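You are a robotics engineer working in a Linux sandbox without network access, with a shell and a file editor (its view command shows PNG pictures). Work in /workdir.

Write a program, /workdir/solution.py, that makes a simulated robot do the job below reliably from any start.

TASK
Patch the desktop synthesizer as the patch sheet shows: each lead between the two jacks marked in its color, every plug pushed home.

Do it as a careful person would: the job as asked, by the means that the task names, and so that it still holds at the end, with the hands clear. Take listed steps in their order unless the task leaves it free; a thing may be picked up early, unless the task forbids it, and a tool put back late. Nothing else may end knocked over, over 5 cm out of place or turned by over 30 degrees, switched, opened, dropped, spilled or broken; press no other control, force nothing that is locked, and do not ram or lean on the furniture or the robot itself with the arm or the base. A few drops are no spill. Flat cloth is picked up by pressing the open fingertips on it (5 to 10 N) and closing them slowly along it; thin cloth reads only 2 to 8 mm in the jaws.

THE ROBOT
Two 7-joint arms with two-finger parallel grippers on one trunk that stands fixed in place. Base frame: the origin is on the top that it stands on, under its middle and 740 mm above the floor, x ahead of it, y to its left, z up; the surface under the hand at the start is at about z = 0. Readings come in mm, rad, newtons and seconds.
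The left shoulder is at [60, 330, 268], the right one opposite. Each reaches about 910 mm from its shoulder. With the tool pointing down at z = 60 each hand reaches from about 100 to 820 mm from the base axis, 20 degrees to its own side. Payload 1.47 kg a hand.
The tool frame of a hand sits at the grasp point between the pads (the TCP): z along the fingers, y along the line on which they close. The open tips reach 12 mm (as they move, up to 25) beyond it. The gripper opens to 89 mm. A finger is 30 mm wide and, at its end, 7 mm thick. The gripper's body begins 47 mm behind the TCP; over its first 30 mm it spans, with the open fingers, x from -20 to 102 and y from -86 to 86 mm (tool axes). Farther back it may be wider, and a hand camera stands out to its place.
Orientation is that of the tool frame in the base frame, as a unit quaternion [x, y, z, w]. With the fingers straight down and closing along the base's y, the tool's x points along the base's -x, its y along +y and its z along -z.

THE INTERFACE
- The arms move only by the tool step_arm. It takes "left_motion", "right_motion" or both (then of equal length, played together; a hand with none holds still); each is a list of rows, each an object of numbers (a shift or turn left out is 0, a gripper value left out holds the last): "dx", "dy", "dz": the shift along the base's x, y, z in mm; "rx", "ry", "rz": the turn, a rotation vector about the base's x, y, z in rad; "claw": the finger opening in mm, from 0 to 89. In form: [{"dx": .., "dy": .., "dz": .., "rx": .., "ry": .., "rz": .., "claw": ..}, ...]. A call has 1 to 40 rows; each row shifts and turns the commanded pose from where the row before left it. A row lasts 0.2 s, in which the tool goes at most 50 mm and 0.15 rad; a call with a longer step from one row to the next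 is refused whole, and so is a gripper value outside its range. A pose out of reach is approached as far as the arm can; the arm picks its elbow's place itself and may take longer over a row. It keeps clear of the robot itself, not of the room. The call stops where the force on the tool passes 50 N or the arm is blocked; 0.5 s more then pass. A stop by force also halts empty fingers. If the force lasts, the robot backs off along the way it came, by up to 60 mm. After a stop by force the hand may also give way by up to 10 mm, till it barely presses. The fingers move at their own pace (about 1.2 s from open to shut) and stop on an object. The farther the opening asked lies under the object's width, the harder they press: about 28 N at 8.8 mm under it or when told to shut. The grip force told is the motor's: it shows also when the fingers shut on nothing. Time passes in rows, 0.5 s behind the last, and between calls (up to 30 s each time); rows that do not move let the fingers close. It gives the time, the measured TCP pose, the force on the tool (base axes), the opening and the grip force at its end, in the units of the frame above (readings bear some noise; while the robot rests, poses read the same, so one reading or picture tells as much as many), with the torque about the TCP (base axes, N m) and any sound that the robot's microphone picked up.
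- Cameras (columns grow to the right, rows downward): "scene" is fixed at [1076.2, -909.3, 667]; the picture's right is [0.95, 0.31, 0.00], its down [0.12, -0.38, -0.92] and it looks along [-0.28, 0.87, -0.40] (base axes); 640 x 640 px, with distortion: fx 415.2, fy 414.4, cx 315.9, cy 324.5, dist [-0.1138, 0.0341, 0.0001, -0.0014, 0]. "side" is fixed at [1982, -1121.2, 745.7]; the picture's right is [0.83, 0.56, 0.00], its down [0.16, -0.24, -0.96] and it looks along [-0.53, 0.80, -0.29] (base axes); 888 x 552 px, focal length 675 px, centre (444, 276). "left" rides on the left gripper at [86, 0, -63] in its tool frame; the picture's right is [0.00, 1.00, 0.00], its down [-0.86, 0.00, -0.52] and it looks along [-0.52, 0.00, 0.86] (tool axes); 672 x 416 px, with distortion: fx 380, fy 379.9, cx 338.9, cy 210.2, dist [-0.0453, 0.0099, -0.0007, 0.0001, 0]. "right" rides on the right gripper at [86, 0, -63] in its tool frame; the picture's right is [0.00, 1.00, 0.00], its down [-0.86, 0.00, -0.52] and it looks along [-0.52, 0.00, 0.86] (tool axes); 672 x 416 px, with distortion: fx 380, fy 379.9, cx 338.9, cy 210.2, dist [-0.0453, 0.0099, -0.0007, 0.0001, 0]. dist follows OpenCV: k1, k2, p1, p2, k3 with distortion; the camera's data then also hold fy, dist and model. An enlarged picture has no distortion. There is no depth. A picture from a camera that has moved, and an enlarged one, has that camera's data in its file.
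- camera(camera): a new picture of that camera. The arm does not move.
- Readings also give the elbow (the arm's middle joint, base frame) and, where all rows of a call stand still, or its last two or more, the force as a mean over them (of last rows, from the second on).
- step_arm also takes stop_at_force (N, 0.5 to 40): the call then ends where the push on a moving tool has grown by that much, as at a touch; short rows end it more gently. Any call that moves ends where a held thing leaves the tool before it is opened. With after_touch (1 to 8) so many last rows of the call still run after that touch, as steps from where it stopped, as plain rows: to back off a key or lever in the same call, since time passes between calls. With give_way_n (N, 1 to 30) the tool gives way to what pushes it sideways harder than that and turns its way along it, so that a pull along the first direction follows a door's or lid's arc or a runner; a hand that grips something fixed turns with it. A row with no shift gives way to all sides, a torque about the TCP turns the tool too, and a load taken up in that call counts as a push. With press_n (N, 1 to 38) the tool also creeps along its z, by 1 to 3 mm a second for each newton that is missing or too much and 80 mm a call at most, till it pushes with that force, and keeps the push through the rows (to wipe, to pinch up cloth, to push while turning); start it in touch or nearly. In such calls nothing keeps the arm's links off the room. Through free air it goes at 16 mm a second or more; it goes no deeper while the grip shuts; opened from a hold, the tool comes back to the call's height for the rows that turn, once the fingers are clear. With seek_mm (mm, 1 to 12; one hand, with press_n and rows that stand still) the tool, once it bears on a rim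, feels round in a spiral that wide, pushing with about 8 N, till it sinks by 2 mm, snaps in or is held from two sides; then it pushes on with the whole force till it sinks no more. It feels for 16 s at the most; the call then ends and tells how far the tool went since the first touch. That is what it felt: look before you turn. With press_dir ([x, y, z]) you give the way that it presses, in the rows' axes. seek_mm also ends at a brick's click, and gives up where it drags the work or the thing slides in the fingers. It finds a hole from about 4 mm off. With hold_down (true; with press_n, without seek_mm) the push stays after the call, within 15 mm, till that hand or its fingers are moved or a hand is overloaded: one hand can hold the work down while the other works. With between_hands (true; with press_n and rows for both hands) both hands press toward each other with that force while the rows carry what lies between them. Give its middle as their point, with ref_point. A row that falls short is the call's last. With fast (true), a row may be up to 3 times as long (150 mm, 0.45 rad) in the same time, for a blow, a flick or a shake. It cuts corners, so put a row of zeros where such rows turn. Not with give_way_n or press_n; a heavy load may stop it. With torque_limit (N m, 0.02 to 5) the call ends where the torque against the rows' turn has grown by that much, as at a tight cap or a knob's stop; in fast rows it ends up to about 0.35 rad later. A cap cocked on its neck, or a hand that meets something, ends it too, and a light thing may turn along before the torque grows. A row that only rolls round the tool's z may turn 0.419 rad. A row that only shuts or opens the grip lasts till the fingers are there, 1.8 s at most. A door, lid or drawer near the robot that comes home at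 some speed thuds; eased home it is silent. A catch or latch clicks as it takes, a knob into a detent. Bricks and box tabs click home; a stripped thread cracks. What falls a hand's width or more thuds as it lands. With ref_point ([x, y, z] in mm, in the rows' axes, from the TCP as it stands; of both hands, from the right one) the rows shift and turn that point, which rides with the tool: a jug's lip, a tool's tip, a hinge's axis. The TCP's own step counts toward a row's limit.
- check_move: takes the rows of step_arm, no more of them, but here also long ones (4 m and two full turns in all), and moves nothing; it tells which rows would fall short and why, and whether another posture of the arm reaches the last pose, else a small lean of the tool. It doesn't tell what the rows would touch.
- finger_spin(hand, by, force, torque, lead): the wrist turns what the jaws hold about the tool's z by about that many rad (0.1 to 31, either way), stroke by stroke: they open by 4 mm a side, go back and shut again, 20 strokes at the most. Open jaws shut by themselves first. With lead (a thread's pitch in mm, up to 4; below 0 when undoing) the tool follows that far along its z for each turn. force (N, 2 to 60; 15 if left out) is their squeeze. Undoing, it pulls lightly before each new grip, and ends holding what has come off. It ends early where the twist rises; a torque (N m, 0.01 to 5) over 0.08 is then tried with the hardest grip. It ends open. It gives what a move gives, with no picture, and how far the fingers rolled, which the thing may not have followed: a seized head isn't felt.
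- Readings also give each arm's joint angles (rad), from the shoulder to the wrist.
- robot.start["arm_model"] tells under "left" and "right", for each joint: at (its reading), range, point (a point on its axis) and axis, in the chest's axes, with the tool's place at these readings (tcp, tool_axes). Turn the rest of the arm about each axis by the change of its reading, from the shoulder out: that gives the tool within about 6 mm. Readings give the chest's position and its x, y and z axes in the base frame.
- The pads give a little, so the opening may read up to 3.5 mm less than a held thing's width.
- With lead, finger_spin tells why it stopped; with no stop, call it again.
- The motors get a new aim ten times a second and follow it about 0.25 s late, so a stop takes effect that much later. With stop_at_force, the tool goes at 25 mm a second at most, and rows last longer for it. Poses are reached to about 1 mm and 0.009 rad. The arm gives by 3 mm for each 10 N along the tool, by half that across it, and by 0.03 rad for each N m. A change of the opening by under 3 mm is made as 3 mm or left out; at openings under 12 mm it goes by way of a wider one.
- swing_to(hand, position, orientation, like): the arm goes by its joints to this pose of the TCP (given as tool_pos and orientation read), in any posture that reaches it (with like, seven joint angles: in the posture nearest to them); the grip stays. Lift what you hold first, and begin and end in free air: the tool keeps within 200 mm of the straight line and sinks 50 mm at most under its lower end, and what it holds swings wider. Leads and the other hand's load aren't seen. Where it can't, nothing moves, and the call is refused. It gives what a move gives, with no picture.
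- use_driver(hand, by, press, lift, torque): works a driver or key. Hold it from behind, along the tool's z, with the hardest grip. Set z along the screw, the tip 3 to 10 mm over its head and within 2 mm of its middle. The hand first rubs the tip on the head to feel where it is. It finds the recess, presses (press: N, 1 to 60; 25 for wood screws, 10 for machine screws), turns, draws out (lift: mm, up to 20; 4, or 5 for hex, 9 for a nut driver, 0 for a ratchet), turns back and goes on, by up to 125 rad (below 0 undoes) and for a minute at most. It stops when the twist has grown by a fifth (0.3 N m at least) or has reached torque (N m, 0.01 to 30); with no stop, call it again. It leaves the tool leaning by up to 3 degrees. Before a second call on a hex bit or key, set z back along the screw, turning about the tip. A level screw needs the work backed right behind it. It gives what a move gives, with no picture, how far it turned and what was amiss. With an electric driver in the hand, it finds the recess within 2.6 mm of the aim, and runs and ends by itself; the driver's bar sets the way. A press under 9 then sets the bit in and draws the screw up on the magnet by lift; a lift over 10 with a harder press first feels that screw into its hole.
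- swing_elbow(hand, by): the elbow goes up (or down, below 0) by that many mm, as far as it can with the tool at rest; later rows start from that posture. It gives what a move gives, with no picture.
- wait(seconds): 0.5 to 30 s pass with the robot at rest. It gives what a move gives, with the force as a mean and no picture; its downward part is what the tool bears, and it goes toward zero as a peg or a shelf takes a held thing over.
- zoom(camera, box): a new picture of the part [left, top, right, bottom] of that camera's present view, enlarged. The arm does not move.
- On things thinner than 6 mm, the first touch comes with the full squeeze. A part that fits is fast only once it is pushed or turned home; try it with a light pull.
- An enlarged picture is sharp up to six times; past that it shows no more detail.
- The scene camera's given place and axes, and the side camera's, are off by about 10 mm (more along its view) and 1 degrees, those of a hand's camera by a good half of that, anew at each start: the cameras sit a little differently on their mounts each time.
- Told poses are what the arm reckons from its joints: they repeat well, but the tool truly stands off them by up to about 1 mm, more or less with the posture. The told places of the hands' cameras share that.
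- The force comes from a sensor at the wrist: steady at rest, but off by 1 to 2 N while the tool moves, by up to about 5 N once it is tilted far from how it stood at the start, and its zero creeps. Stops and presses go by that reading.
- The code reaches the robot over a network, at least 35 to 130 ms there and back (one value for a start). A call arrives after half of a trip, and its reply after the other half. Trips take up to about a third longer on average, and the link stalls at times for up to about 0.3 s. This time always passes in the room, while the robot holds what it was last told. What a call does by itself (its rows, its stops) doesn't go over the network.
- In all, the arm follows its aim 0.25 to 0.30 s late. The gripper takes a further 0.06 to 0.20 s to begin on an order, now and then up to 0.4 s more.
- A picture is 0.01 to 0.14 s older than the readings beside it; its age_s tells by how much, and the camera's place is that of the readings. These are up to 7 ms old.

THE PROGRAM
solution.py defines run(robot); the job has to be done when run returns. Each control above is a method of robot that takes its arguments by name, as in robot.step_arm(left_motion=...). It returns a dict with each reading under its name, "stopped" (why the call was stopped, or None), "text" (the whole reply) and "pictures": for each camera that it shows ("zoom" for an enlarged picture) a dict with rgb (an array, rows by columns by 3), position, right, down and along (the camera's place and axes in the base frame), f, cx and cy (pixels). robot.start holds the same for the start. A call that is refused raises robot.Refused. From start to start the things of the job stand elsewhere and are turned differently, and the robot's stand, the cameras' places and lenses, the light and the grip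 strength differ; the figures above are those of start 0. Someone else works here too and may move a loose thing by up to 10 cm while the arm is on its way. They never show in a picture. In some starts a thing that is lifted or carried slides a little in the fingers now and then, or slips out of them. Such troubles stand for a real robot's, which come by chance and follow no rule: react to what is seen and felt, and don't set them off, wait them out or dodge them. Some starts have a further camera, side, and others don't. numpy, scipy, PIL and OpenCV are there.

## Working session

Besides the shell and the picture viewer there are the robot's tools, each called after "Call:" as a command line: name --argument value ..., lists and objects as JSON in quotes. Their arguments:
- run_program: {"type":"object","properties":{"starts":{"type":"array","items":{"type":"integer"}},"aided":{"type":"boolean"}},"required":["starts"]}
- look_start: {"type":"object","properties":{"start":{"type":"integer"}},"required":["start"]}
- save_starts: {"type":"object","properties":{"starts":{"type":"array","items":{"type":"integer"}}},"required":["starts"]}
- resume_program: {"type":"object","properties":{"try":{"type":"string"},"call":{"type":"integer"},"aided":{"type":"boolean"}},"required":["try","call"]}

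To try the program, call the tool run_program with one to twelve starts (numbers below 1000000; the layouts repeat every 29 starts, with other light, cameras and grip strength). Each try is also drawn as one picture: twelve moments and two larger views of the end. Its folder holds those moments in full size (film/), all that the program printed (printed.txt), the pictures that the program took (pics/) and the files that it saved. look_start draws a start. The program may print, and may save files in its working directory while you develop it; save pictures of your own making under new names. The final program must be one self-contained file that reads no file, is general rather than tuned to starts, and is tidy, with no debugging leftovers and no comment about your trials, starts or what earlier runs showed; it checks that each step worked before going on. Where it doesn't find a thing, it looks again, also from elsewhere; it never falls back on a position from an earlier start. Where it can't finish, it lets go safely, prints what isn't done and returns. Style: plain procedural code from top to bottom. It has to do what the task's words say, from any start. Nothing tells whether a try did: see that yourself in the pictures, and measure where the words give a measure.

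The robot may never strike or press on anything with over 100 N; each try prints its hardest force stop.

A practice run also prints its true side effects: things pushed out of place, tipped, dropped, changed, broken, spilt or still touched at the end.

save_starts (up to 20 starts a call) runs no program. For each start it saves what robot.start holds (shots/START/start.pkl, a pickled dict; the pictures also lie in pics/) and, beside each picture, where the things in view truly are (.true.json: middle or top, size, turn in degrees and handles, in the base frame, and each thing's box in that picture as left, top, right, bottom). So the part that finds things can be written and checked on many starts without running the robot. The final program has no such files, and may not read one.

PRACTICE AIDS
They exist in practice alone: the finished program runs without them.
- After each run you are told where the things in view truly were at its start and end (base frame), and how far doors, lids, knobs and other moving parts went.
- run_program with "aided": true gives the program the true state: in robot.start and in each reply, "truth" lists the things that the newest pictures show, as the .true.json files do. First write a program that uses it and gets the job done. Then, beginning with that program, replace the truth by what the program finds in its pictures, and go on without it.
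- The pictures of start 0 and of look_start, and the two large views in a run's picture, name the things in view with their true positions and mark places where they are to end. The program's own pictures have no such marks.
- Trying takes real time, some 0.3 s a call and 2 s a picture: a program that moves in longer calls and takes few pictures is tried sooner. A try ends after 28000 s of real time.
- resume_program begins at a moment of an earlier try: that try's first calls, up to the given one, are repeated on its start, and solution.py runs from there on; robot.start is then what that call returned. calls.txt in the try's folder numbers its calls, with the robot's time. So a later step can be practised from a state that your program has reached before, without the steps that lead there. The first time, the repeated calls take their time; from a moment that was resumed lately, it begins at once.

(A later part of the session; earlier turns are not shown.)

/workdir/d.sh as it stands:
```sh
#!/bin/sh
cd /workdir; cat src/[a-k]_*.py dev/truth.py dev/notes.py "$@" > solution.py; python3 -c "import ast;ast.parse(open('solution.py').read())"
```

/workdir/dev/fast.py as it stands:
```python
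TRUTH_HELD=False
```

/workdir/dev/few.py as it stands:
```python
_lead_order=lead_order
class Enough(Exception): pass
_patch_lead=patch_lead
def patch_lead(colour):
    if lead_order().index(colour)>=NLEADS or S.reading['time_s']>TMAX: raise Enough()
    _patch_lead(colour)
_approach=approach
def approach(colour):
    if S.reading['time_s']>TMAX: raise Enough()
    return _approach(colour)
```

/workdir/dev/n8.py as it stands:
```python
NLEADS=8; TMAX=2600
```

```bash
cd /workdir && cat src/i_plan.py
```

```text
# ---------------------------------------------------------------- planning a plug's way
#
# A plug is picked up lying, and so sits aslant in the fingers.  Its tip is set into the jack's mouth and the hand
# goes on over the jack, which stands the plug up.

def station_pose(station):
    axes = tool_axes(*station[1:])
    return station.place - axes @ FINGERTIPS, axes


def holding(point, place, axes):
    """The station that has this point of the tool at that place."""
    yaw, roll, pitch = Rotation.from_matrix(axes * [1, -1, -1]).as_euler("ZXY")
    return Station(place + axes @ (FINGERTIPS - point), yaw, -pitch, roll)


def station_now(hand):
    return holding(np.zeros(3), *pose_now(hand))


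def raised(station, height):
    return station._replace(place=np.r_[station.place[:2], height])


def lifted(station, by):
    return raised(station, station.place[2] + by)


def foot_of(hand):
    return S.arms[hand].points[0] * [1, 1, 0]


def wrist_turn(hand, station):
    return wrap(station.yaw - yaw_of(station.place - foot_of(hand)))


def way_through(hand, stations):
    """Stations in short steps; the way goes round the arms' feet and keeps the wrist off its stop."""
    feet, way = [foot_of(other_hand(hand)), foot_of(hand)], []
    for a, b in zip(stations, stations[1:]):
        first, last = (np.r_[wrist_turn(hand, s), s.lean, s.roll, np.linalg.norm((s.place - feet)[:, :2], axis=1).clip(0, 260)]
                       for s in (a, b))
        steps = int(np.ceil(max(np.linalg.norm(b.place - a.place) / 40, *np.abs(last - first)[:3] / [0.25, 0.15, 0.15], 1)))
        for share in np.arange(1, steps + 1) / steps:
            place, (wrist, lean, roll, *radii) = a.place + (b.place - a.place) * share, first + (last - first) * share
            for foot, radius in zip(feet, radii):
                out = (place - foot) * [1, 1, 0]
                place = place + unit(out) * max(0, radius - np.linalg.norm(out))
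            way.append(Station(place, yaw_of(place - foot_of(hand)) + wrist, lean, roll))
    return way


def strain_at(hand, stations, count=12):
    """The least awkwardness with which the arm takes each station; infinite where it cannot."""
    arm = S.arms[hand]
    positions, axes = (np.repeat(part, count, 0) for part in zip(*map(station_pose, stations)))
    q, good = solve_joints(arm, first_guesses(arm, positions, count), (positions, axes), 22)
    strain = np.full(len(q), np.inf)
    for rows in np.array_split(np.flatnonzero(good & (limit_margin(arm, q) > LIMIT_MARGIN)), len(q) // 400 + 1):
        if len(rows):
            strain[rows] = np.where(clearance(arm, q[rows], PARKED) > 0, awkwardness(arm, q[rows]), np.inf)
    return strain.reshape(-1, count).min(1)


def follow(hand, tracks, stations):
    """Let the arm follow stations from each (first posture, present posture, worst awkwardness) that can."""
    first, q, worst = tracks
    arm = S.arms[hand]
    for station in stations:
        if len(q):
            q, reached = solve_joints(arm, q, station_pose(station), 5)
            good = reached & (limit_margin(arm, q) > LIMIT_MARGIN) & (clearance(arm, q, PARKED) > 0)
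            first, q, worst = first[good], q[good], np.maximum(worst, awkwardness(arm, q))[good]
    return first, q, worst


def present_track(hand):
    q = joints(hand)[None]
    return q, q, np.zeros(1)


def first_tracks(hand, pick, standing):
    """Postures over the plug, unlike each other, followed down to it; or only the present one."""
    over = raised(pick, HOVER_HEIGHT)
    if standing:
        return follow(hand, present_track(hand), way_through(hand, [station_now(hand), over, pick]))
    starts = []
    for q in postures(S.arms[hand], station_pose(over), PARKED, ARCH_HEIGHT, 72) if gripper_fits(pick) else []:
        if all(np.abs(q - other).max() > 0.25 for other in starts):
            starts.append(q)
    starts = np.array(starts[:14]).reshape(-1, 7)
    return follow(hand, (starts, starts, np.zeros(len(starts))), way_through(hand, [over, pick]))


def gripper_spheres(station):
    position, axes = station_pose(station)
    spheres = np.array(FINGER_SPHERES + GRIPPER_SPHERES, float)
    return spheres[:, :3] @ axes.T + position, spheres[:, 3]


def gripper_fits(station, floor=0.0):
    centres, radii = gripper_spheres(station)
    return (np.minimum(room_at(centres), centres[:, 2] - floor) > radii).all()


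def dip_of(plug):
    return np.arcsin(-plug.axis[2])


def seating_grips(plug, rolls):
    """The pads take only a short piece of the barrel, with their rear corner, so that it can turn."""
    place, dip = plug.point - (PINCH_TO_TIP - POINT_TO_TIP) * plug.axis, dip_of(plug)
    leans = {max(-0.1, np.pi / 2 - tilt - dip): cost for tilt, cost in GRIP_TILTS[::-1]}
    grips = [SimpleNamespace(plug=plug, tilt=np.pi / 2 - dip - lean, cost=cost + 1.5 * abs(roll),
                             pick=holding(PINCH, place, turn(roll * plug.axis) @ tool_axes(yaw_of(plug.axis), lean)))
             for lean, cost in leans.items() if lean < 0.75 for roll in rolls]
    floor = plug.point[2] - BARREL_RADIUS - 15 * np.sin(max(dip, 0))
    return [grip for grip in grips if gripper_fits(grip.pick, floor - 0.5)]


def moving_grips(plug, rolls):
    """Grips that serve only to lay the plug elsewhere."""
    return [SimpleNamespace(plug=plug, tilt=np.pi / 2 - flip, cost=abs(lean) + 1.5 * abs(roll),
                            pick=holding(np.array([-22 * lean, 0, 19 + 6 * abs(lean) + 3 * abs(roll)]), plug.point,
                                         turn(roll * plug.axis) @ tool_axes(yaw_of(plug.axis) + flip, lean)))
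            for flip in (0, np.pi) for lean in (0, 0.4, -0.4) for roll in rolls]


def mishaps(hand, station):
    """The cost of trying again, there, what has gone wrong before."""
    return sum(cost * (np.linalg.norm(old.place - station.place) / 30 + np.abs(wrap(old.yaw - station.yaw)) / spread
                       + (abs(old.lean - station.lean) + abs(old.roll - station.roll)) / 0.2 < 1)
               for failed, old, cost, spread in S.mishaps if failed == hand)


def takings(grips, standing):
    """The grips that a hand can reach, each with that hand and its tracks."""
    found = [SimpleNamespace(plug=grip.plug, tilt=grip.tilt, pick=grip.pick, cost=grip.cost + mishaps(hand, grip.pick),
                             hand=hand, tracks=first_tracks(hand, grip.pick, standing))
             for hand in ([standing] if standing else HANDS) for grip in grips]
    return [taking for taking in found if len(taking.tracks[0])]


def jack_station(jack, yaw, back, height):
    """The pinch so far before the jack and so high over it."""
    place = to_base(S.synth, JACKS[jack] + UP * height) - back * heading(yaw)
    return holding(PINCH, place, tool_axes(yaw, -UPRIGHT_TILT))


def jack_mark(jack, yaw):
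    return Station(to_base(S.synth, JACKS[jack]), yaw)


def seating_stations(jack, yaw):
    """Looking at the jack, with the tip in its mouth, and with the plug at home."""
    return [jack_station(jack, yaw, back, height) for back, height in ((19, 40), (21, 22), (0, PINCH_TO_TIP - PIN_LENGTH))]


def loose_count(colour):
    return sum(jack not in S.seated for jack in S.patch[colour])


def seated_jack(colour):
    return next((jack for jack in S.patch[colour] if jack in S.seated), None)


def arch_points():
    """Points along the cables that rise from the seated plugs."""
    points, angle = [np.array([[9999.0, 0, 0]])], np.linspace(0, np.pi, 13)[:, None]
    for colour in set(S.seated.values()):
        ends = JACKS[[jack for jack in S.seated if S.seated[jack] == colour]]
        height = 0.45 * np.sqrt(max(CABLE_LENGTH ** 2 - (np.ptp(ends, axis=0) ** 2).sum(), 0)) if len(ends) == 2 else 30
        points.append(ends[0] + (ends[-1] - ends[0]) * (1 - np.cos(angle)) / 2 + UP * (35 + height * np.sin(angle)))
    return to_base(S.synth, np.concatenate(points))


def brushing(station, arches):
    """How much the gripper would push into the cables; the camera, which can hook them, counts most."""
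    centres, radii = gripper_spheres(station)
    depth = radii + 15 - pair_distances(centres, arches).min(1)
    return np.maximum(depth, 0) @ [4 if sphere[0] > 50 else 1 for sphere in FINGER_SPHERES + GRIPPER_SPHERES] / 150


def hidden(station, jack, arches):
    """How near the seated plugs and their cables come to the camera's line of sight to the jack."""
    position, axes = station_pose(station)
    sight = np.linspace(position + axes @ CAMERA_IN_TOOL, to_base(S.synth, JACKS[jack]), 20)
    things = np.concatenate([arches] + [to_base(S.synth, JACKS[[j]] + [[0, 0, 8], [0, 0, 22]]) for j in S.seated])
    return max(0, 18 - pair_distances(sight, things).min()) / 6


def hand_yaw(hand, station):
    """The station's yaw, counted on through the turn of the wrist."""
    return yaw_of(station.place - foot_of(hand)) + wrist_turn(hand, station)


def windings(hand, pick, last, anchor, leaving=np.pi):
    """The cable leaves the fingers at an angle from the camera's side: how far it has to go round them to its other end,
    after the straight way and after the way round the other side of that end."""
    before, after = yaw_of(anchor - pick.place), yaw_of(anchor - last.place)
    sweep = wrap(after - before)
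    angle = wrap(pick.yaw + leaving - before) + hand_yaw(hand, last) - hand_yaw(hand, pick) - sweep
    return np.abs(angle), np.abs(angle + 2 * np.pi * np.sign(sweep)) + 0.5


def cable_cost(hand, pick, last, other_end, hanging):
    """A far plug that is not seated comes to lie as planned only if that is about behind the hand."""
    if hanging:
        angle = wrap(last.yaw + np.pi - yaw_of(other_end - last.place))
        return np.interp(np.abs(angle), (0, 0.7, 1.25, 1.9, np.pi), (0, 0.1, 1, 5, 9))
    return (np.interp(np.minimum(*windings(hand, pick, last, other_end)), (0, 1.9, 2.6, 3.3, 6.5), (0, 0.25, 1, 3.5, 7))
            + 0.1 * np.abs(hand_yaw(hand, last) - hand_yaw(hand, pick)))


def remembered(key, work):
    """Work a thing out only once for each state of the panel."""
    key = key, frozenset(S.seated), tuple(np.round(S.synth.origin / 15))
    if key not in S.memory:
        S.memory[key] = work()
    return S.memory[key]


def jack_costs(hand, jack):
    """For each yaw at the jack: what the other cables have against it, and the arm's strain."""
    def work():
        stations, arches = [seating_stations(jack, yaw) for yaw in S.synth.yaw + JACK_YAWS], arch_points()
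        cost = [brushing(home, arches) + hidden(first, jack, arches) if abs(wrist_turn(hand, home)) < 3.05 else np.inf
                for first, _, home in stations]
        strain = strain_at(hand, [station for three in stations for station in three[::2]])
        return np.array(cost), strain.reshape(-1, 2).max(1)

    return remembered((hand, "jack", jack), work)


def seating_costs(colour, hand, pick):
    """For each jack and each lie of the far plug: (jack, far plug, cost of each yaw till the lead is patched, strain)."""
    anchor = seated_jack(colour)
    for jack in set(S.patch[colour]) - {anchor}:
        last = jack_mark(jack, S.synth.yaw + JACK_YAWS)
        cost, strain = jack_costs(hand, jack)
        ends = loose_ends(colour, jack) if anchor is None else [(0, lying_plug(to_base(S.synth, JACKS[anchor]), 0))]
        for further, far in ends if strain.min() < np.inf else []:
            cable = cable_cost(hand, pick, last, far.point, anchor is None)
            yield jack, far, cost + further + cable + mishaps(hand, last), strain


def feet_distance(points):
    return pair_distances(np.atleast_2d(points)[:, :2], np.array([foot_of(hand)[:2] for hand in HANDS])).min()


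def table_margin(place):
    """How far the place lies within that part of the table on which things were seen."""
    return cv2.pointPolygonTest(S.table, place[:2], True)


def board_margin(place):
    """How far the place lies within a board; below 0 beside the boards."""
    return max([cv2.pointPolygonTest(board, place[:2], True) for board in S.boards], default=-99)


def resting_at(place, yaw, dip=LOOSE_END_DIP):
    """A plug as it would lie at that place of the table."""
    return lying_plug(place + UP * BOARD_HEIGHT * (board_margin(place) > 0), yaw, dip)


def crowding(points, colour):
    """Grows as the points near the other leads that lie about."""
    others = [np.linspace(p[0].point, p[-1].point, 20) for c, p in S.lying.items() if c != colour and p]
    nearest = min([pair_distances(np.atleast_2d(points), line).min() for line in others], default=70)
    return max(0, 70 - nearest) / 30


def lying_plug(place, yaw, dip=LOOSE_END_DIP):
    return SimpleNamespace(point=place, axis=np.cos(dip) * heading(yaw) - np.sin(dip) * UP, score=0)


def touchdown_of(plug):
    """Where a hanging plug's tip is set down, so that it is drawn a little before it lies like this."""
    return plug.point + (POINT_TO_TIP + 8) * heading(yaw_of(plug.axis)) - 9 * UP


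def table_cost(plug):
    """What speaks against the plug's lying there on the table."""
    both = np.array([plug.point, touchdown_of(plug)])
    room, margin = (room_at(both) + [0, 12]).min(), table_margin(both[1])
    if room < 30 or margin < 0 or feet_distance(both) < 105:
        return np.inf
    return (max(0, 35 - margin) + max(0, 65 - room) + max(0, 35 - abs(board_margin(plug.point)))) / 30


def panel_cost(plug, colour):
    """And on the panel, where it is hard to see on a module of its own colour."""
    u = to_frame(S.synth, plug.point)[0]
    shades = MODULE_RGB[np.clip((u + [196, 216, 236]) // 54, 0, 7).astype(int)]
    alike = np.mean(unit(shades) @ unit(np.array(COLOURS[colour])) > 0.97)
    return 0.8 + 0.8 * alike + 2 * (colour == "white") if abs(u) < 175 else np.inf


def resting_places(jack, colour):
    """Where the loose plug may lie, on the table or the panel, while the other sits in the jack: (cost, plug)."""
    hole, arches, places = to_base(S.synth, JACKS[jack]), arch_points(), []
    others = arches[np.linalg.norm((arches - hole)[:, :2], axis=1) > 5, :2]
    spots = [JACKS[jack] + LOOSE_END_REACH * heading(angle) for angle in np.radians(np.arange(0, 360, 10))]
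    spots = [spot - PANEL_HEIGHT * UP for spot in spots if spot[1] < SYNTH_HALF[1]]
    spots += [np.array([JACKS[jack, 0] + way * LOOSE_END_REACH, -30, 0]) for way in (-1, 1)]
    for spot in spots:
        place = to_base(S.synth, spot + 9 * UP)
        plug = resting_at(place, yaw_of(place - hole))
        cost = panel_cost(plug, colour) if spot[2] == 0 else table_cost(plug)
        gaps = pair_distances(np.linspace(hole, place, 8)[2:, :2], others).min(1, initial=999)
        if cost < np.inf and gaps[-1] > 70:
            places.append((cost + crowding(place, colour) + max(0, 35 - gaps.min()) / 20, plug))
    return places


def scattered_cost(colour, plug):
    """About what it would cost to go on from the plug, however it comes to lie round about there."""
    yaw, costs = yaw_of(plug.axis), []
    for shift, twist in (((0, 0), 0), ((5, 20), 0.3), ((-15, -20), -0.3)):
        grips = seating_grips(lying_plug(plug.point + turn(UP * yaw)[:, :2] @ shift, yaw + twist, dip_of(plug)), ROLLS[:3])
        hopes = [grip.cost + (cost + np.maximum(strain, later)).min() for hand in (HANDS if grips else [])
                 for grip, strain in zip(grips, strain_at(hand, [grip.pick for grip in grips], 8)) if strain < np.inf
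                 for _, _, cost, later in seating_costs(colour, hand, grip.pick)]
        costs.append(min(hopes + [HOPELESS * loose_count(colour)]))
    return np.mean(costs)


def outlook(colour, plug):
    """The same, but no less than a plan for the plug as it lies truly costs."""
    rough, worst = scattered_cost(colour, plug), 1.5 * HOPELESS * loose_count(colour)
    plan = best_seating(colour, [plug], None, 30) if rough < HOPELESS * loose_count(colour) else None
    return max(rough, plan.cost) if plan else worst


def loose_ends(colour, jack):
    """How the far plug could lie while the other sits in the jack: (cost till it is seated too, plug)."""
    def work():
        places = resting_places(jack, colour)
        seated, S.seated = S.seated, {**S.seated, jack: colour}
        ends = [(cost + outlook(colour, plug), plug) for cost, plug in places]
        S.seated = seated
        return ends

    return remembered(("ends", jack), work)


def carry_height(first, last, arches):
    near = pair_distances(arches[:, :2], np.linspace(first, last, 12)[:, :2]).min(1) < 35
    return np.clip(arches[near, 2].max(initial=0) + 35, 135, 225)


def tethered_leg(hand, pick, last, anchor, arches):
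    """From the pick to the last station, over the cables between, on that side of the seated end that winds least."""
    height, detour = carry_height(pick.place, last.place, arches), []
    if np.argmin(windings(hand, pick, last, anchor)):
        first, sweep = yaw_of(pick.place - anchor), wrap(yaw_of(last.place - anchor) - yaw_of(pick.place - anchor))
        for share in (1 / 3, 2 / 3):
            place = anchor + 55 * heading(first + share * (sweep - 2 * np.pi * np.sign(sweep)))
            yaw = (1 - share) * hand_yaw(hand, pick) + share * hand_yaw(hand, last)
            detour.append(raised(Station(place, yaw), max(height, 175)))
    nearer = pick._replace(place=pick.place + (anchor - pick.place) * (height - 110) / 450)
    return [pick, lifted(pick, 30), raised(nearer, max(height, pick.place[2] + 55)), *detour, raised(last, height), last]


def hanging_legs(pick, last, touchdown, arches, hanging_height):
    """From the pick to over the far plug's place, and from there, laying the lead down, to the last station."""
    first = touchdown + HANGS_BEHIND * heading(last.yaw)
    height, level = carry_height(first, first + 0.75 * (last.place - first), arches), first[2] + HANGS_BELOW
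    over = raised(Station(first, last.yaw), level + 30)
    drawn = raised(Station(first + 0.35 * (last.place - first), last.yaw), max(level - 35, height))
    return [[pick, lifted(pick, 30), raised(Station(pick.place - 60 * heading(pick.yaw), pick.yaw), hanging_height),
             raised(over, max(hanging_height, level + 30)), over],
            [over, raised(over, level), drawn, raised(last, height), last]]


def hanging_clear(way, arches):
    """Whether a lead that hangs from the fingers passes everything on the level part of the way."""
    top = max(s.place[2] for s in way)
    points = np.array([s.place - HANGS_BEHIND * heading(s.yaw) - UP * drop for s in way if s.place[2] > top - 1
                       for drop in (60, 130, 200, 255)])
    return min(room_at(points).min() - 25, feet_distance(points) - 90, pair_distances(points, arches).min() - 45) > 0


def seating_legs(taking, last, far, hanging, arches):
    """The legs of the way to the jack; a hanging lead is carried at the least height at which it passes everything."""
    if not hanging:
        return [way_through(taking.hand, tethered_leg(taking.hand, taking.pick, last, far.point, arches))]
    for height in (345, 400, 470, 540):
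        legs = [way_through(taking.hand, leg) for leg in hanging_legs(taking.pick, last, touchdown_of(far), arches, height)]
        if hanging_clear(legs[0], arches):
            return legs
    return None


def strains_cable(colour, taking, leg):
    """Whether the leg takes the plug farther from the lead's seated end than the cable allows."""
    if seated_jack(colour) is None:
        return False
    top = to_base(S.synth, JACKS[seated_jack(colour)] + 35 * UP)
    reach = np.linalg.norm([station.place - top for station in [taking.pick, *leg]], axis=1)
    return reach.max() > max(reach[0] + 8, CABLE_LENGTH)


def tried_out(colour, taking, legs, after, cost, **more):
    """The plan, if the cable allows its legs and the arm can follow them and the stations after them; or None."""
    if legs is None or strains_cable(colour, taking, legs[0]):
        return None
    first, _, worst = follow(taking.hand, taking.tracks, sum(legs, []) + way_through(taking.hand, after))
    if len(first) == 0:
        return None
    return SimpleNamespace(taking=taking, legs=legs, cost=cost + worst.min(), posture=first[worst.argmin()], **more)


def cheapest(*plans):
    return min(filter(None, plans), key=lambda plan: plan.cost, default=None)


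def seating_choices(colour, options):
    """Every way to seat a plug, as (hoped cost, cost without strain, taking, jack, the far plug, yaw)."""
    choices = []
    for taking in options:
        switch = 0.3 * (np.abs(joints(other_hand(taking.hand)) - PARKED).max() > 0.35)
        for jack, far, cost, strain in seating_costs(colour, taking.hand, taking.pick):
            cost = cost + switch + taking.cost
            hope = cost + np.maximum(strain, taking.tracks[2].min())
            choices += [(hope[k], cost[k], taking, jack, far, S.synth.yaw + JACK_YAWS[k]) for k in np.flatnonzero(hope < np.inf)]
    return sorted(choices, key=lambda choice: choice[0])


def plan_seating(colour, options, patience):
    """The best plan found to seat a plug after one of these takings, or None."""
    arches, hanging, best, tried = arch_points(), seated_jack(colour) is None, None, []
    for hope, cost, taking, jack, far, yaw in seating_choices(colour, options):
        if len(tried) > patience or best and (hope > best.cost - 0.1 or len(tried) > 40):
            break
        if tried.count((id(taking), jack, yaw)) < 3:
            tried.append((id(taking), jack, yaw))
            seating = seating_stations(jack, yaw)
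            legs = seating_legs(taking, seating[0], far, hanging, arches)
            best = cheapest(best, tried_out(colour, taking, legs, seating + [raised(seating[-1], HOVER_HEIGHT)], cost,
                                            jack=jack, yaw=yaw, laid=[far] * hanging))
    return best


def best_seating(colour, plugs, standing, patience):
    """Rolled grips are tried only where the straight ones give no easy plan."""
    best = None
    for rolls in (ROLLS[:1], ROLLS[1:3], ROLLS[3:]):
        if best is None or best.cost > 1.5 + 4 * abs(rolls[0]):
            grips = [grip for plug in plugs for grip in seating_grips(plug, rolls)]
            best = cheapest(best, plan_seating(colour, takings(grips, standing), patience))
    return best


def laying_places(colour, held):
    """Where to lay the held plug for a better pick: (cost till the lead is patched, plug).  A free lead trails after it."""
    if seated_jack(colour) is not None:
        return loose_ends(colour, seated_jack(colour))
    length, places = CABLE_LENGTH + 2 * POINT_TO_CABLE, []
    others = [plug.point for plug in S.lying[colour] if np.linalg.norm(plug.point - held.point) > 100]
    far = np.r_[(others + [held.point - length * heading(yaw_of(held.axis))])[0][:2], 8]
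    for angle in np.radians(np.arange(-180, 180, 10)):
        for drawn in (0, 60, 120):
            yaw = yaw_of(held.point - far) + angle
            plug = resting_at(far + (length + drawn) * heading(yaw), yaw, 0)
            line = np.linspace(far, plug.point, 12)[2:]
            if room_at(line).min() > 5:
                places.append((table_cost(plug) + 0.3 * crowding(line, colour) + abs(angle), plug))
    places = [place for place in sorted(places, key=lambda place: place[0])[:15] if place[0] < np.inf]
    places.sort(key=lambda place: place[0] + scattered_cost(colour, place[1]))
    return [(cost + outlook(colour, plug), plug) for cost, plug in places[:5]]


def plan_laying(colour, options):
    """The best plan found to lay a plug down, after one of these takings, where it can be picked up well; or None."""
    best, before = None, S.laid_at[colour] + [plug.point for plug in S.lying[colour]]
    choices = [(cost + taking.cost + 2 * sum(np.linalg.norm(laid.point - old) < 45 for old in before), taking, laid)
               for held in {id(taking.plug): taking.plug for taking in options}.values()
               for cost, laid in laying_places(colour, held) for taking in options if taking.plug is held]
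    for cost, taking, laid in sorted(choices, key=lambda choice: choice[0] + choice[1].tracks[2].min())[:200]:
        if best and cost + taking.tracks[2].min() > best.cost - 0.1:
            break
        old, new = (tool_axes(yaw_of(plug.axis), -dip_of(plug)) for plug in (taking.plug, laid))
        position, axes = station_pose(taking.pick)
        down = holding((taking.plug.point - position) @ axes, laid.point + 7 * UP, new @ old.T @ axes)
        other_end = laid.point - LOOSE_END_REACH * heading(yaw_of(laid.axis))
        winding = windings(taking.hand, taking.pick, down, other_end, yaw_of(-taking.plug.axis) - taking.pick.yaw)[0]
        if winding < np.pi and gripper_fits(down):
            height = max(taking.pick.place[2] + 45, carry_height(taking.pick.place, down.place, arch_points()) - 25)
            after = [lifted(down, 25), down, raised(down, HOVER_HEIGHT)]
            leg = way_through(taking.hand, [taking.pick, raised(taking.pick, height), raised(down, height), after[0]])
            best = cheapest(best, tried_out(colour, taking, [leg], after, cost, jack=None, laid=[laid]))
    return best


def choose_plan(colour, plugs, standing=None):
    """Seat a plug if that is easy enough, else lay it down better; the more often it was moved, the less picky."""
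    seating = best_seating(colour, plugs, standing, 250)
    if seating and seating.cost < 6 + 2 * len(S.laid_at[colour]):
        return seating
    for rolls in (ROLLS[:1], ROLLS[1:]):
        laying = plan_laying(colour, takings([g for plug in plugs for g in moving_grips(plug, rolls)], standing))
        if laying:
            return laying if seating is None or laying.cost < seating.cost - 1 else seating
    return seating
```

```bash
cd /workdir && cat dev/notes.py dev/truth.py ls.sh && sed -i 's/TMAX=2600/TMAX=3300/' dev/n8.py && ./d.sh dev/n8.py dev/few.py dev/fast.py && cp -r src tmp/src_031 && echo built
```

```text
# ---- dev only
import pickle, builtins, os, re, time
np.set_printoptions(precision=1,suppress=True,linewidth=170)
_log=open('log.txt','w'); os.makedirs('views',exist_ok=True); _T0=time.time()
START=int(re.search(r'start(\d+)',os.getcwd()).group(1)) if 'start' in os.getcwd() else None
def print(*a):
    builtins.print('%6.1f'%S.reading['time_s'],*['%.2f'%x if isinstance(x,(float,np.floating)) else x for x in a],file=_log,flush=True)
def note(*a): print(' ',*a)
def note_if(c,*a):
    if c: note(*a)
class _Rob:
    def __init__(s,r): s.r=r; s.truth=None
    def __getattr__(s,k):
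        f=getattr(s.r,k)
        if k in('camera','zoom','step_arm','swing_to','wait'):
            def g(**a):
                x=f(**a); s.truth=x.get('truth') or s.truth
                if 'heard' in x['text'] and 'snap' not in x['text']: note('SOUND',[l for l in x['text'].splitlines() if 'heard' in l])
                if x.get('stopped') and 'changed by as much' not in x['stopped']: note('STOP',x['stopped'])
                return x
            return g
        return f
_make_view=make_view
def make_view(hand,picture):
    v=_make_view(hand,picture); v.truth=S.robot.truth; v.time=S.reading['time_s']; return v
_K=[0]
def note_view(kind,*views,**k):
    vs=[SimpleNamespace(**{**vars(v),'rgb':cv2.imencode('.jpg',v.rgb[...,::-1],[1,97,cv2.IMWRITE_JPEG_SAMPLING_FACTOR,cv2.IMWRITE_JPEG_SAMPLING_FACTOR_444])[1]}) for v in views]
    pickle.dump(dict(k,views=vs,synth=S.synth,sheet=S.sheet,mount=S.mount,seated=dict(S.seated),lens=S.lens,lying=S.lying,patch=S.patch,table=getattr(S,'table',None),boards=getattr(S,'boards',None),reading={k:v for k,v in S.reading.items() if k not in('pictures',)}),open('views/%04d_%s.pkl'%(S.reading['time_s'],kind),'wb'))
    if not os.path.exists('views/tables.pkl'): pickle.dump({h:{c:t.astype(np.float16) for c,t in T.items()} for h,T in S.colour_table.items()},open('views/tables.pkl','wb'))
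def describe(p):
    if p.jack is None: return 'move %s %.2f roll %.1f %s'%(p.taking.hand,p.cost,p.taking.pick.roll,[to_frame(S.synth,l.point)[:2].round() for l in p.laid])
    rel=lambda y:round(np.degrees(wrap(y-S.synth.yaw)))
    return '%s j%d %.1f t%d r%d yaw %d H %d %s'%(p.taking.hand[0],p.jack,p.cost,np.degrees(p.taking.tilt),np.degrees(p.taking.pick.roll),rel(p.yaw),max(x[0][2] for x in p.legs[0]),'' if not p.laid else 'rest %s %d'%(to_frame(S.synth,p.laid[0].point).round().astype(int),rel(yaw_of(p.laid[0].axis))))
def note_held(tag,hand,ahead=None):
    t=''
    if 'truth' in S.robot.start and TRUTH_HELD:
        S.robot.camera(camera=hand); p,R=pose_now(hand)
        T=[t for t in S.robot.truth or [] if t['name'].endswith('mini plug') and np.linalg.norm(t['centre']-p)<55]
        if T: x=min(T,key=lambda t:np.linalg.norm(t['centre']-p-R@[-4,0,30])); t='T tilt %d %s z%d'%(x['tilt'],R.T@(x['centre']-p),x['centre'][2])
    a=heading(station_now(hand)[1]); note(tag,t,'F',force_now(hand)@np.c_[a,np.cross(a,UP),UP],'w%.1f'%S.reading[hand+'_grip_width'])
TRUTH_HELD=True
def note_seen(colour,p,old):
    T=true_plugs([S.robot.truth],colour); t=''
    if T:
        q=min(T,key=lambda q:np.linalg.norm(p.point-q.point)); e=p.point-q.point
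        t='err %s %d deg'%(np.array([e@q.axis,e@np.cross(UP,q.axis),e[2]]),np.degrees(np.arccos(min(1,p.axis@q.axis))))
    note('seen',p.score,to_frame(S.synth,p.point),'yaw %d dip %d'%(np.degrees(wrap(yaw_of(p.axis)-S.synth.yaw)),np.degrees(dip_of(p))),'off %d'%np.linalg.norm(p.point-old.point),t)
def note_scene(name):
    c=S.robot.start['pictures']['scene']; P=to_base(S.synth,[[u,v,z] for u in(-330,330) for v in(-270,80) for z in(-50,150)])
    d=(P-c['position'])@np.c_[c['right'],c['down'],c['along']]; px=np.array([c['cx'],c['cy']])+c['f']*d[:,:2]/d[:,2:]
    lo,hi=np.clip(px.min(0),0,600),np.clip(px.max(0),40,640)
    cv2.imwrite('s%04d_%s.jpg'%(S.reading['time_s'],name),S.robot.zoom(camera='scene',box=[int(x) for x in(*lo,*hi)])['pictures']['zoom']['rgb'][...,::-1])
    note('==',name,len(S.seated),'real %d cpu %d'%(time.time()-_T0,time.process_time()))
def _far(plan,c0):
    if 'truth' not in S.robot.start or not plan.laid: return None
    c=S.robot.start['pictures']['scene']; d=(c0-c['position'])@np.c_[c['right'],c['down'],c['along']]; px=np.array([c['cx'],c['cy']])+c['f']*d[:2]/d[2]
    lo,hi=np.clip(px-45,0,580),np.clip(px+45,60,640); S.robot.zoom(camera='scene',box=[int(x) for x in(*lo,*hi)])
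    T=[t for t in S.robot.truth or [] if t['name']==S.colour+' mini plug' and np.linalg.norm(t['centre']-c0)<140 and np.linalg.norm(t['centre']-pose_now(plan.taking.hand)[0])>60]
    return min(T,key=lambda t:np.linalg.norm(t['centre']-c0)) if T else None
HANG=0
def note_hang(plan):
    st=station_now(plan.taking.hand); out=[]
    for k in range(HANG):
        t=_far(plan,st.place-65*heading(st.yaw)-265*UP)
        if t: out.append(((t['centre']-st.place)@turn(UP*st.yaw)).round().astype(int).tolist())
        command('wait',seconds=0.5)
    if HANG: note('hang',out)
def note_far(plan):
    t=HANG and plan.laid and _far(plan,plan.laid[-1].point)
    if t: note('far',to_frame(S.synth,t['centre']).round(),'tilt',t['tilt'])
_carry_out=carry_out
def carry_out(colour,plan):
    S.colour=colour; _carry_out(colour,plan)
_run=run
def run(robot):
    try: _run(_Rob(robot))
    except Exception as e:
        if type(e).__name__=='Enough': return print('enough')
        import traceback; print(traceback.format_exc())
def note_stop(tag,hand,*a):
    note(tag,*a,to_frame(S.synth,station_now(hand).place).round(),'F',force_now(hand),(S.reading['stopped'] or '')[:90].split('): ')[-1])
    if tag=='hooked' or len(S.seated)>1: note_scene(tag)

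def true_plugs(truths,colour):
    """plugs of that colour from truth lists (latest wins)"""
    out=[]
    for T in truths[::-1]:
        if not T: continue
        L=[t for t in T if t['name']==colour+' mini lead']
        for t in T:
            if t['name']==colour+' mini plug':
                c=np.array(t['centre'],float)
                if any(np.linalg.norm(c-o.centre)<15 for o in out): continue
                LL=L or [t for U in truths[::-1] if U for t in U if t['name']==colour+' mini lead']
                if not LL: continue
                e=min((np.array(x,float) for x in LL[0]['corners']),key=lambda x:np.linalg.norm(x-c))
                ax=unit(c-e)
                if t['tilt']==90: ax=unit(ax*[1,1,0]); c[2]-=.5
                out.append(SimpleNamespace(centre=c,axis=ax,point=c-6.5*ax))
    return out
#!/bin/sh
# ls.sh run start : one short line per event
grep -v -E "found|  press|from |arc |hole offset|picked|then |calibrated|touch [0-9]|pin |caught True|refused${3:+|$3}" /workdir/runs/$1_start$2/log.txt | sed -E 's/ +/ /g; s/\[ /[/g; s/array//; s/ roll 0.0//; s/ r0 / /; s/ real [0-9]+ cpu [0-9]+//; s/^ ?([0-9]+)\.[0-9]/\1/; s/([0-9])\.[0-9]?([] ])/\1\2/g; s/The [a-z]+ lead: /! /; s/ plan / /' | cut -c1-120
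built
```

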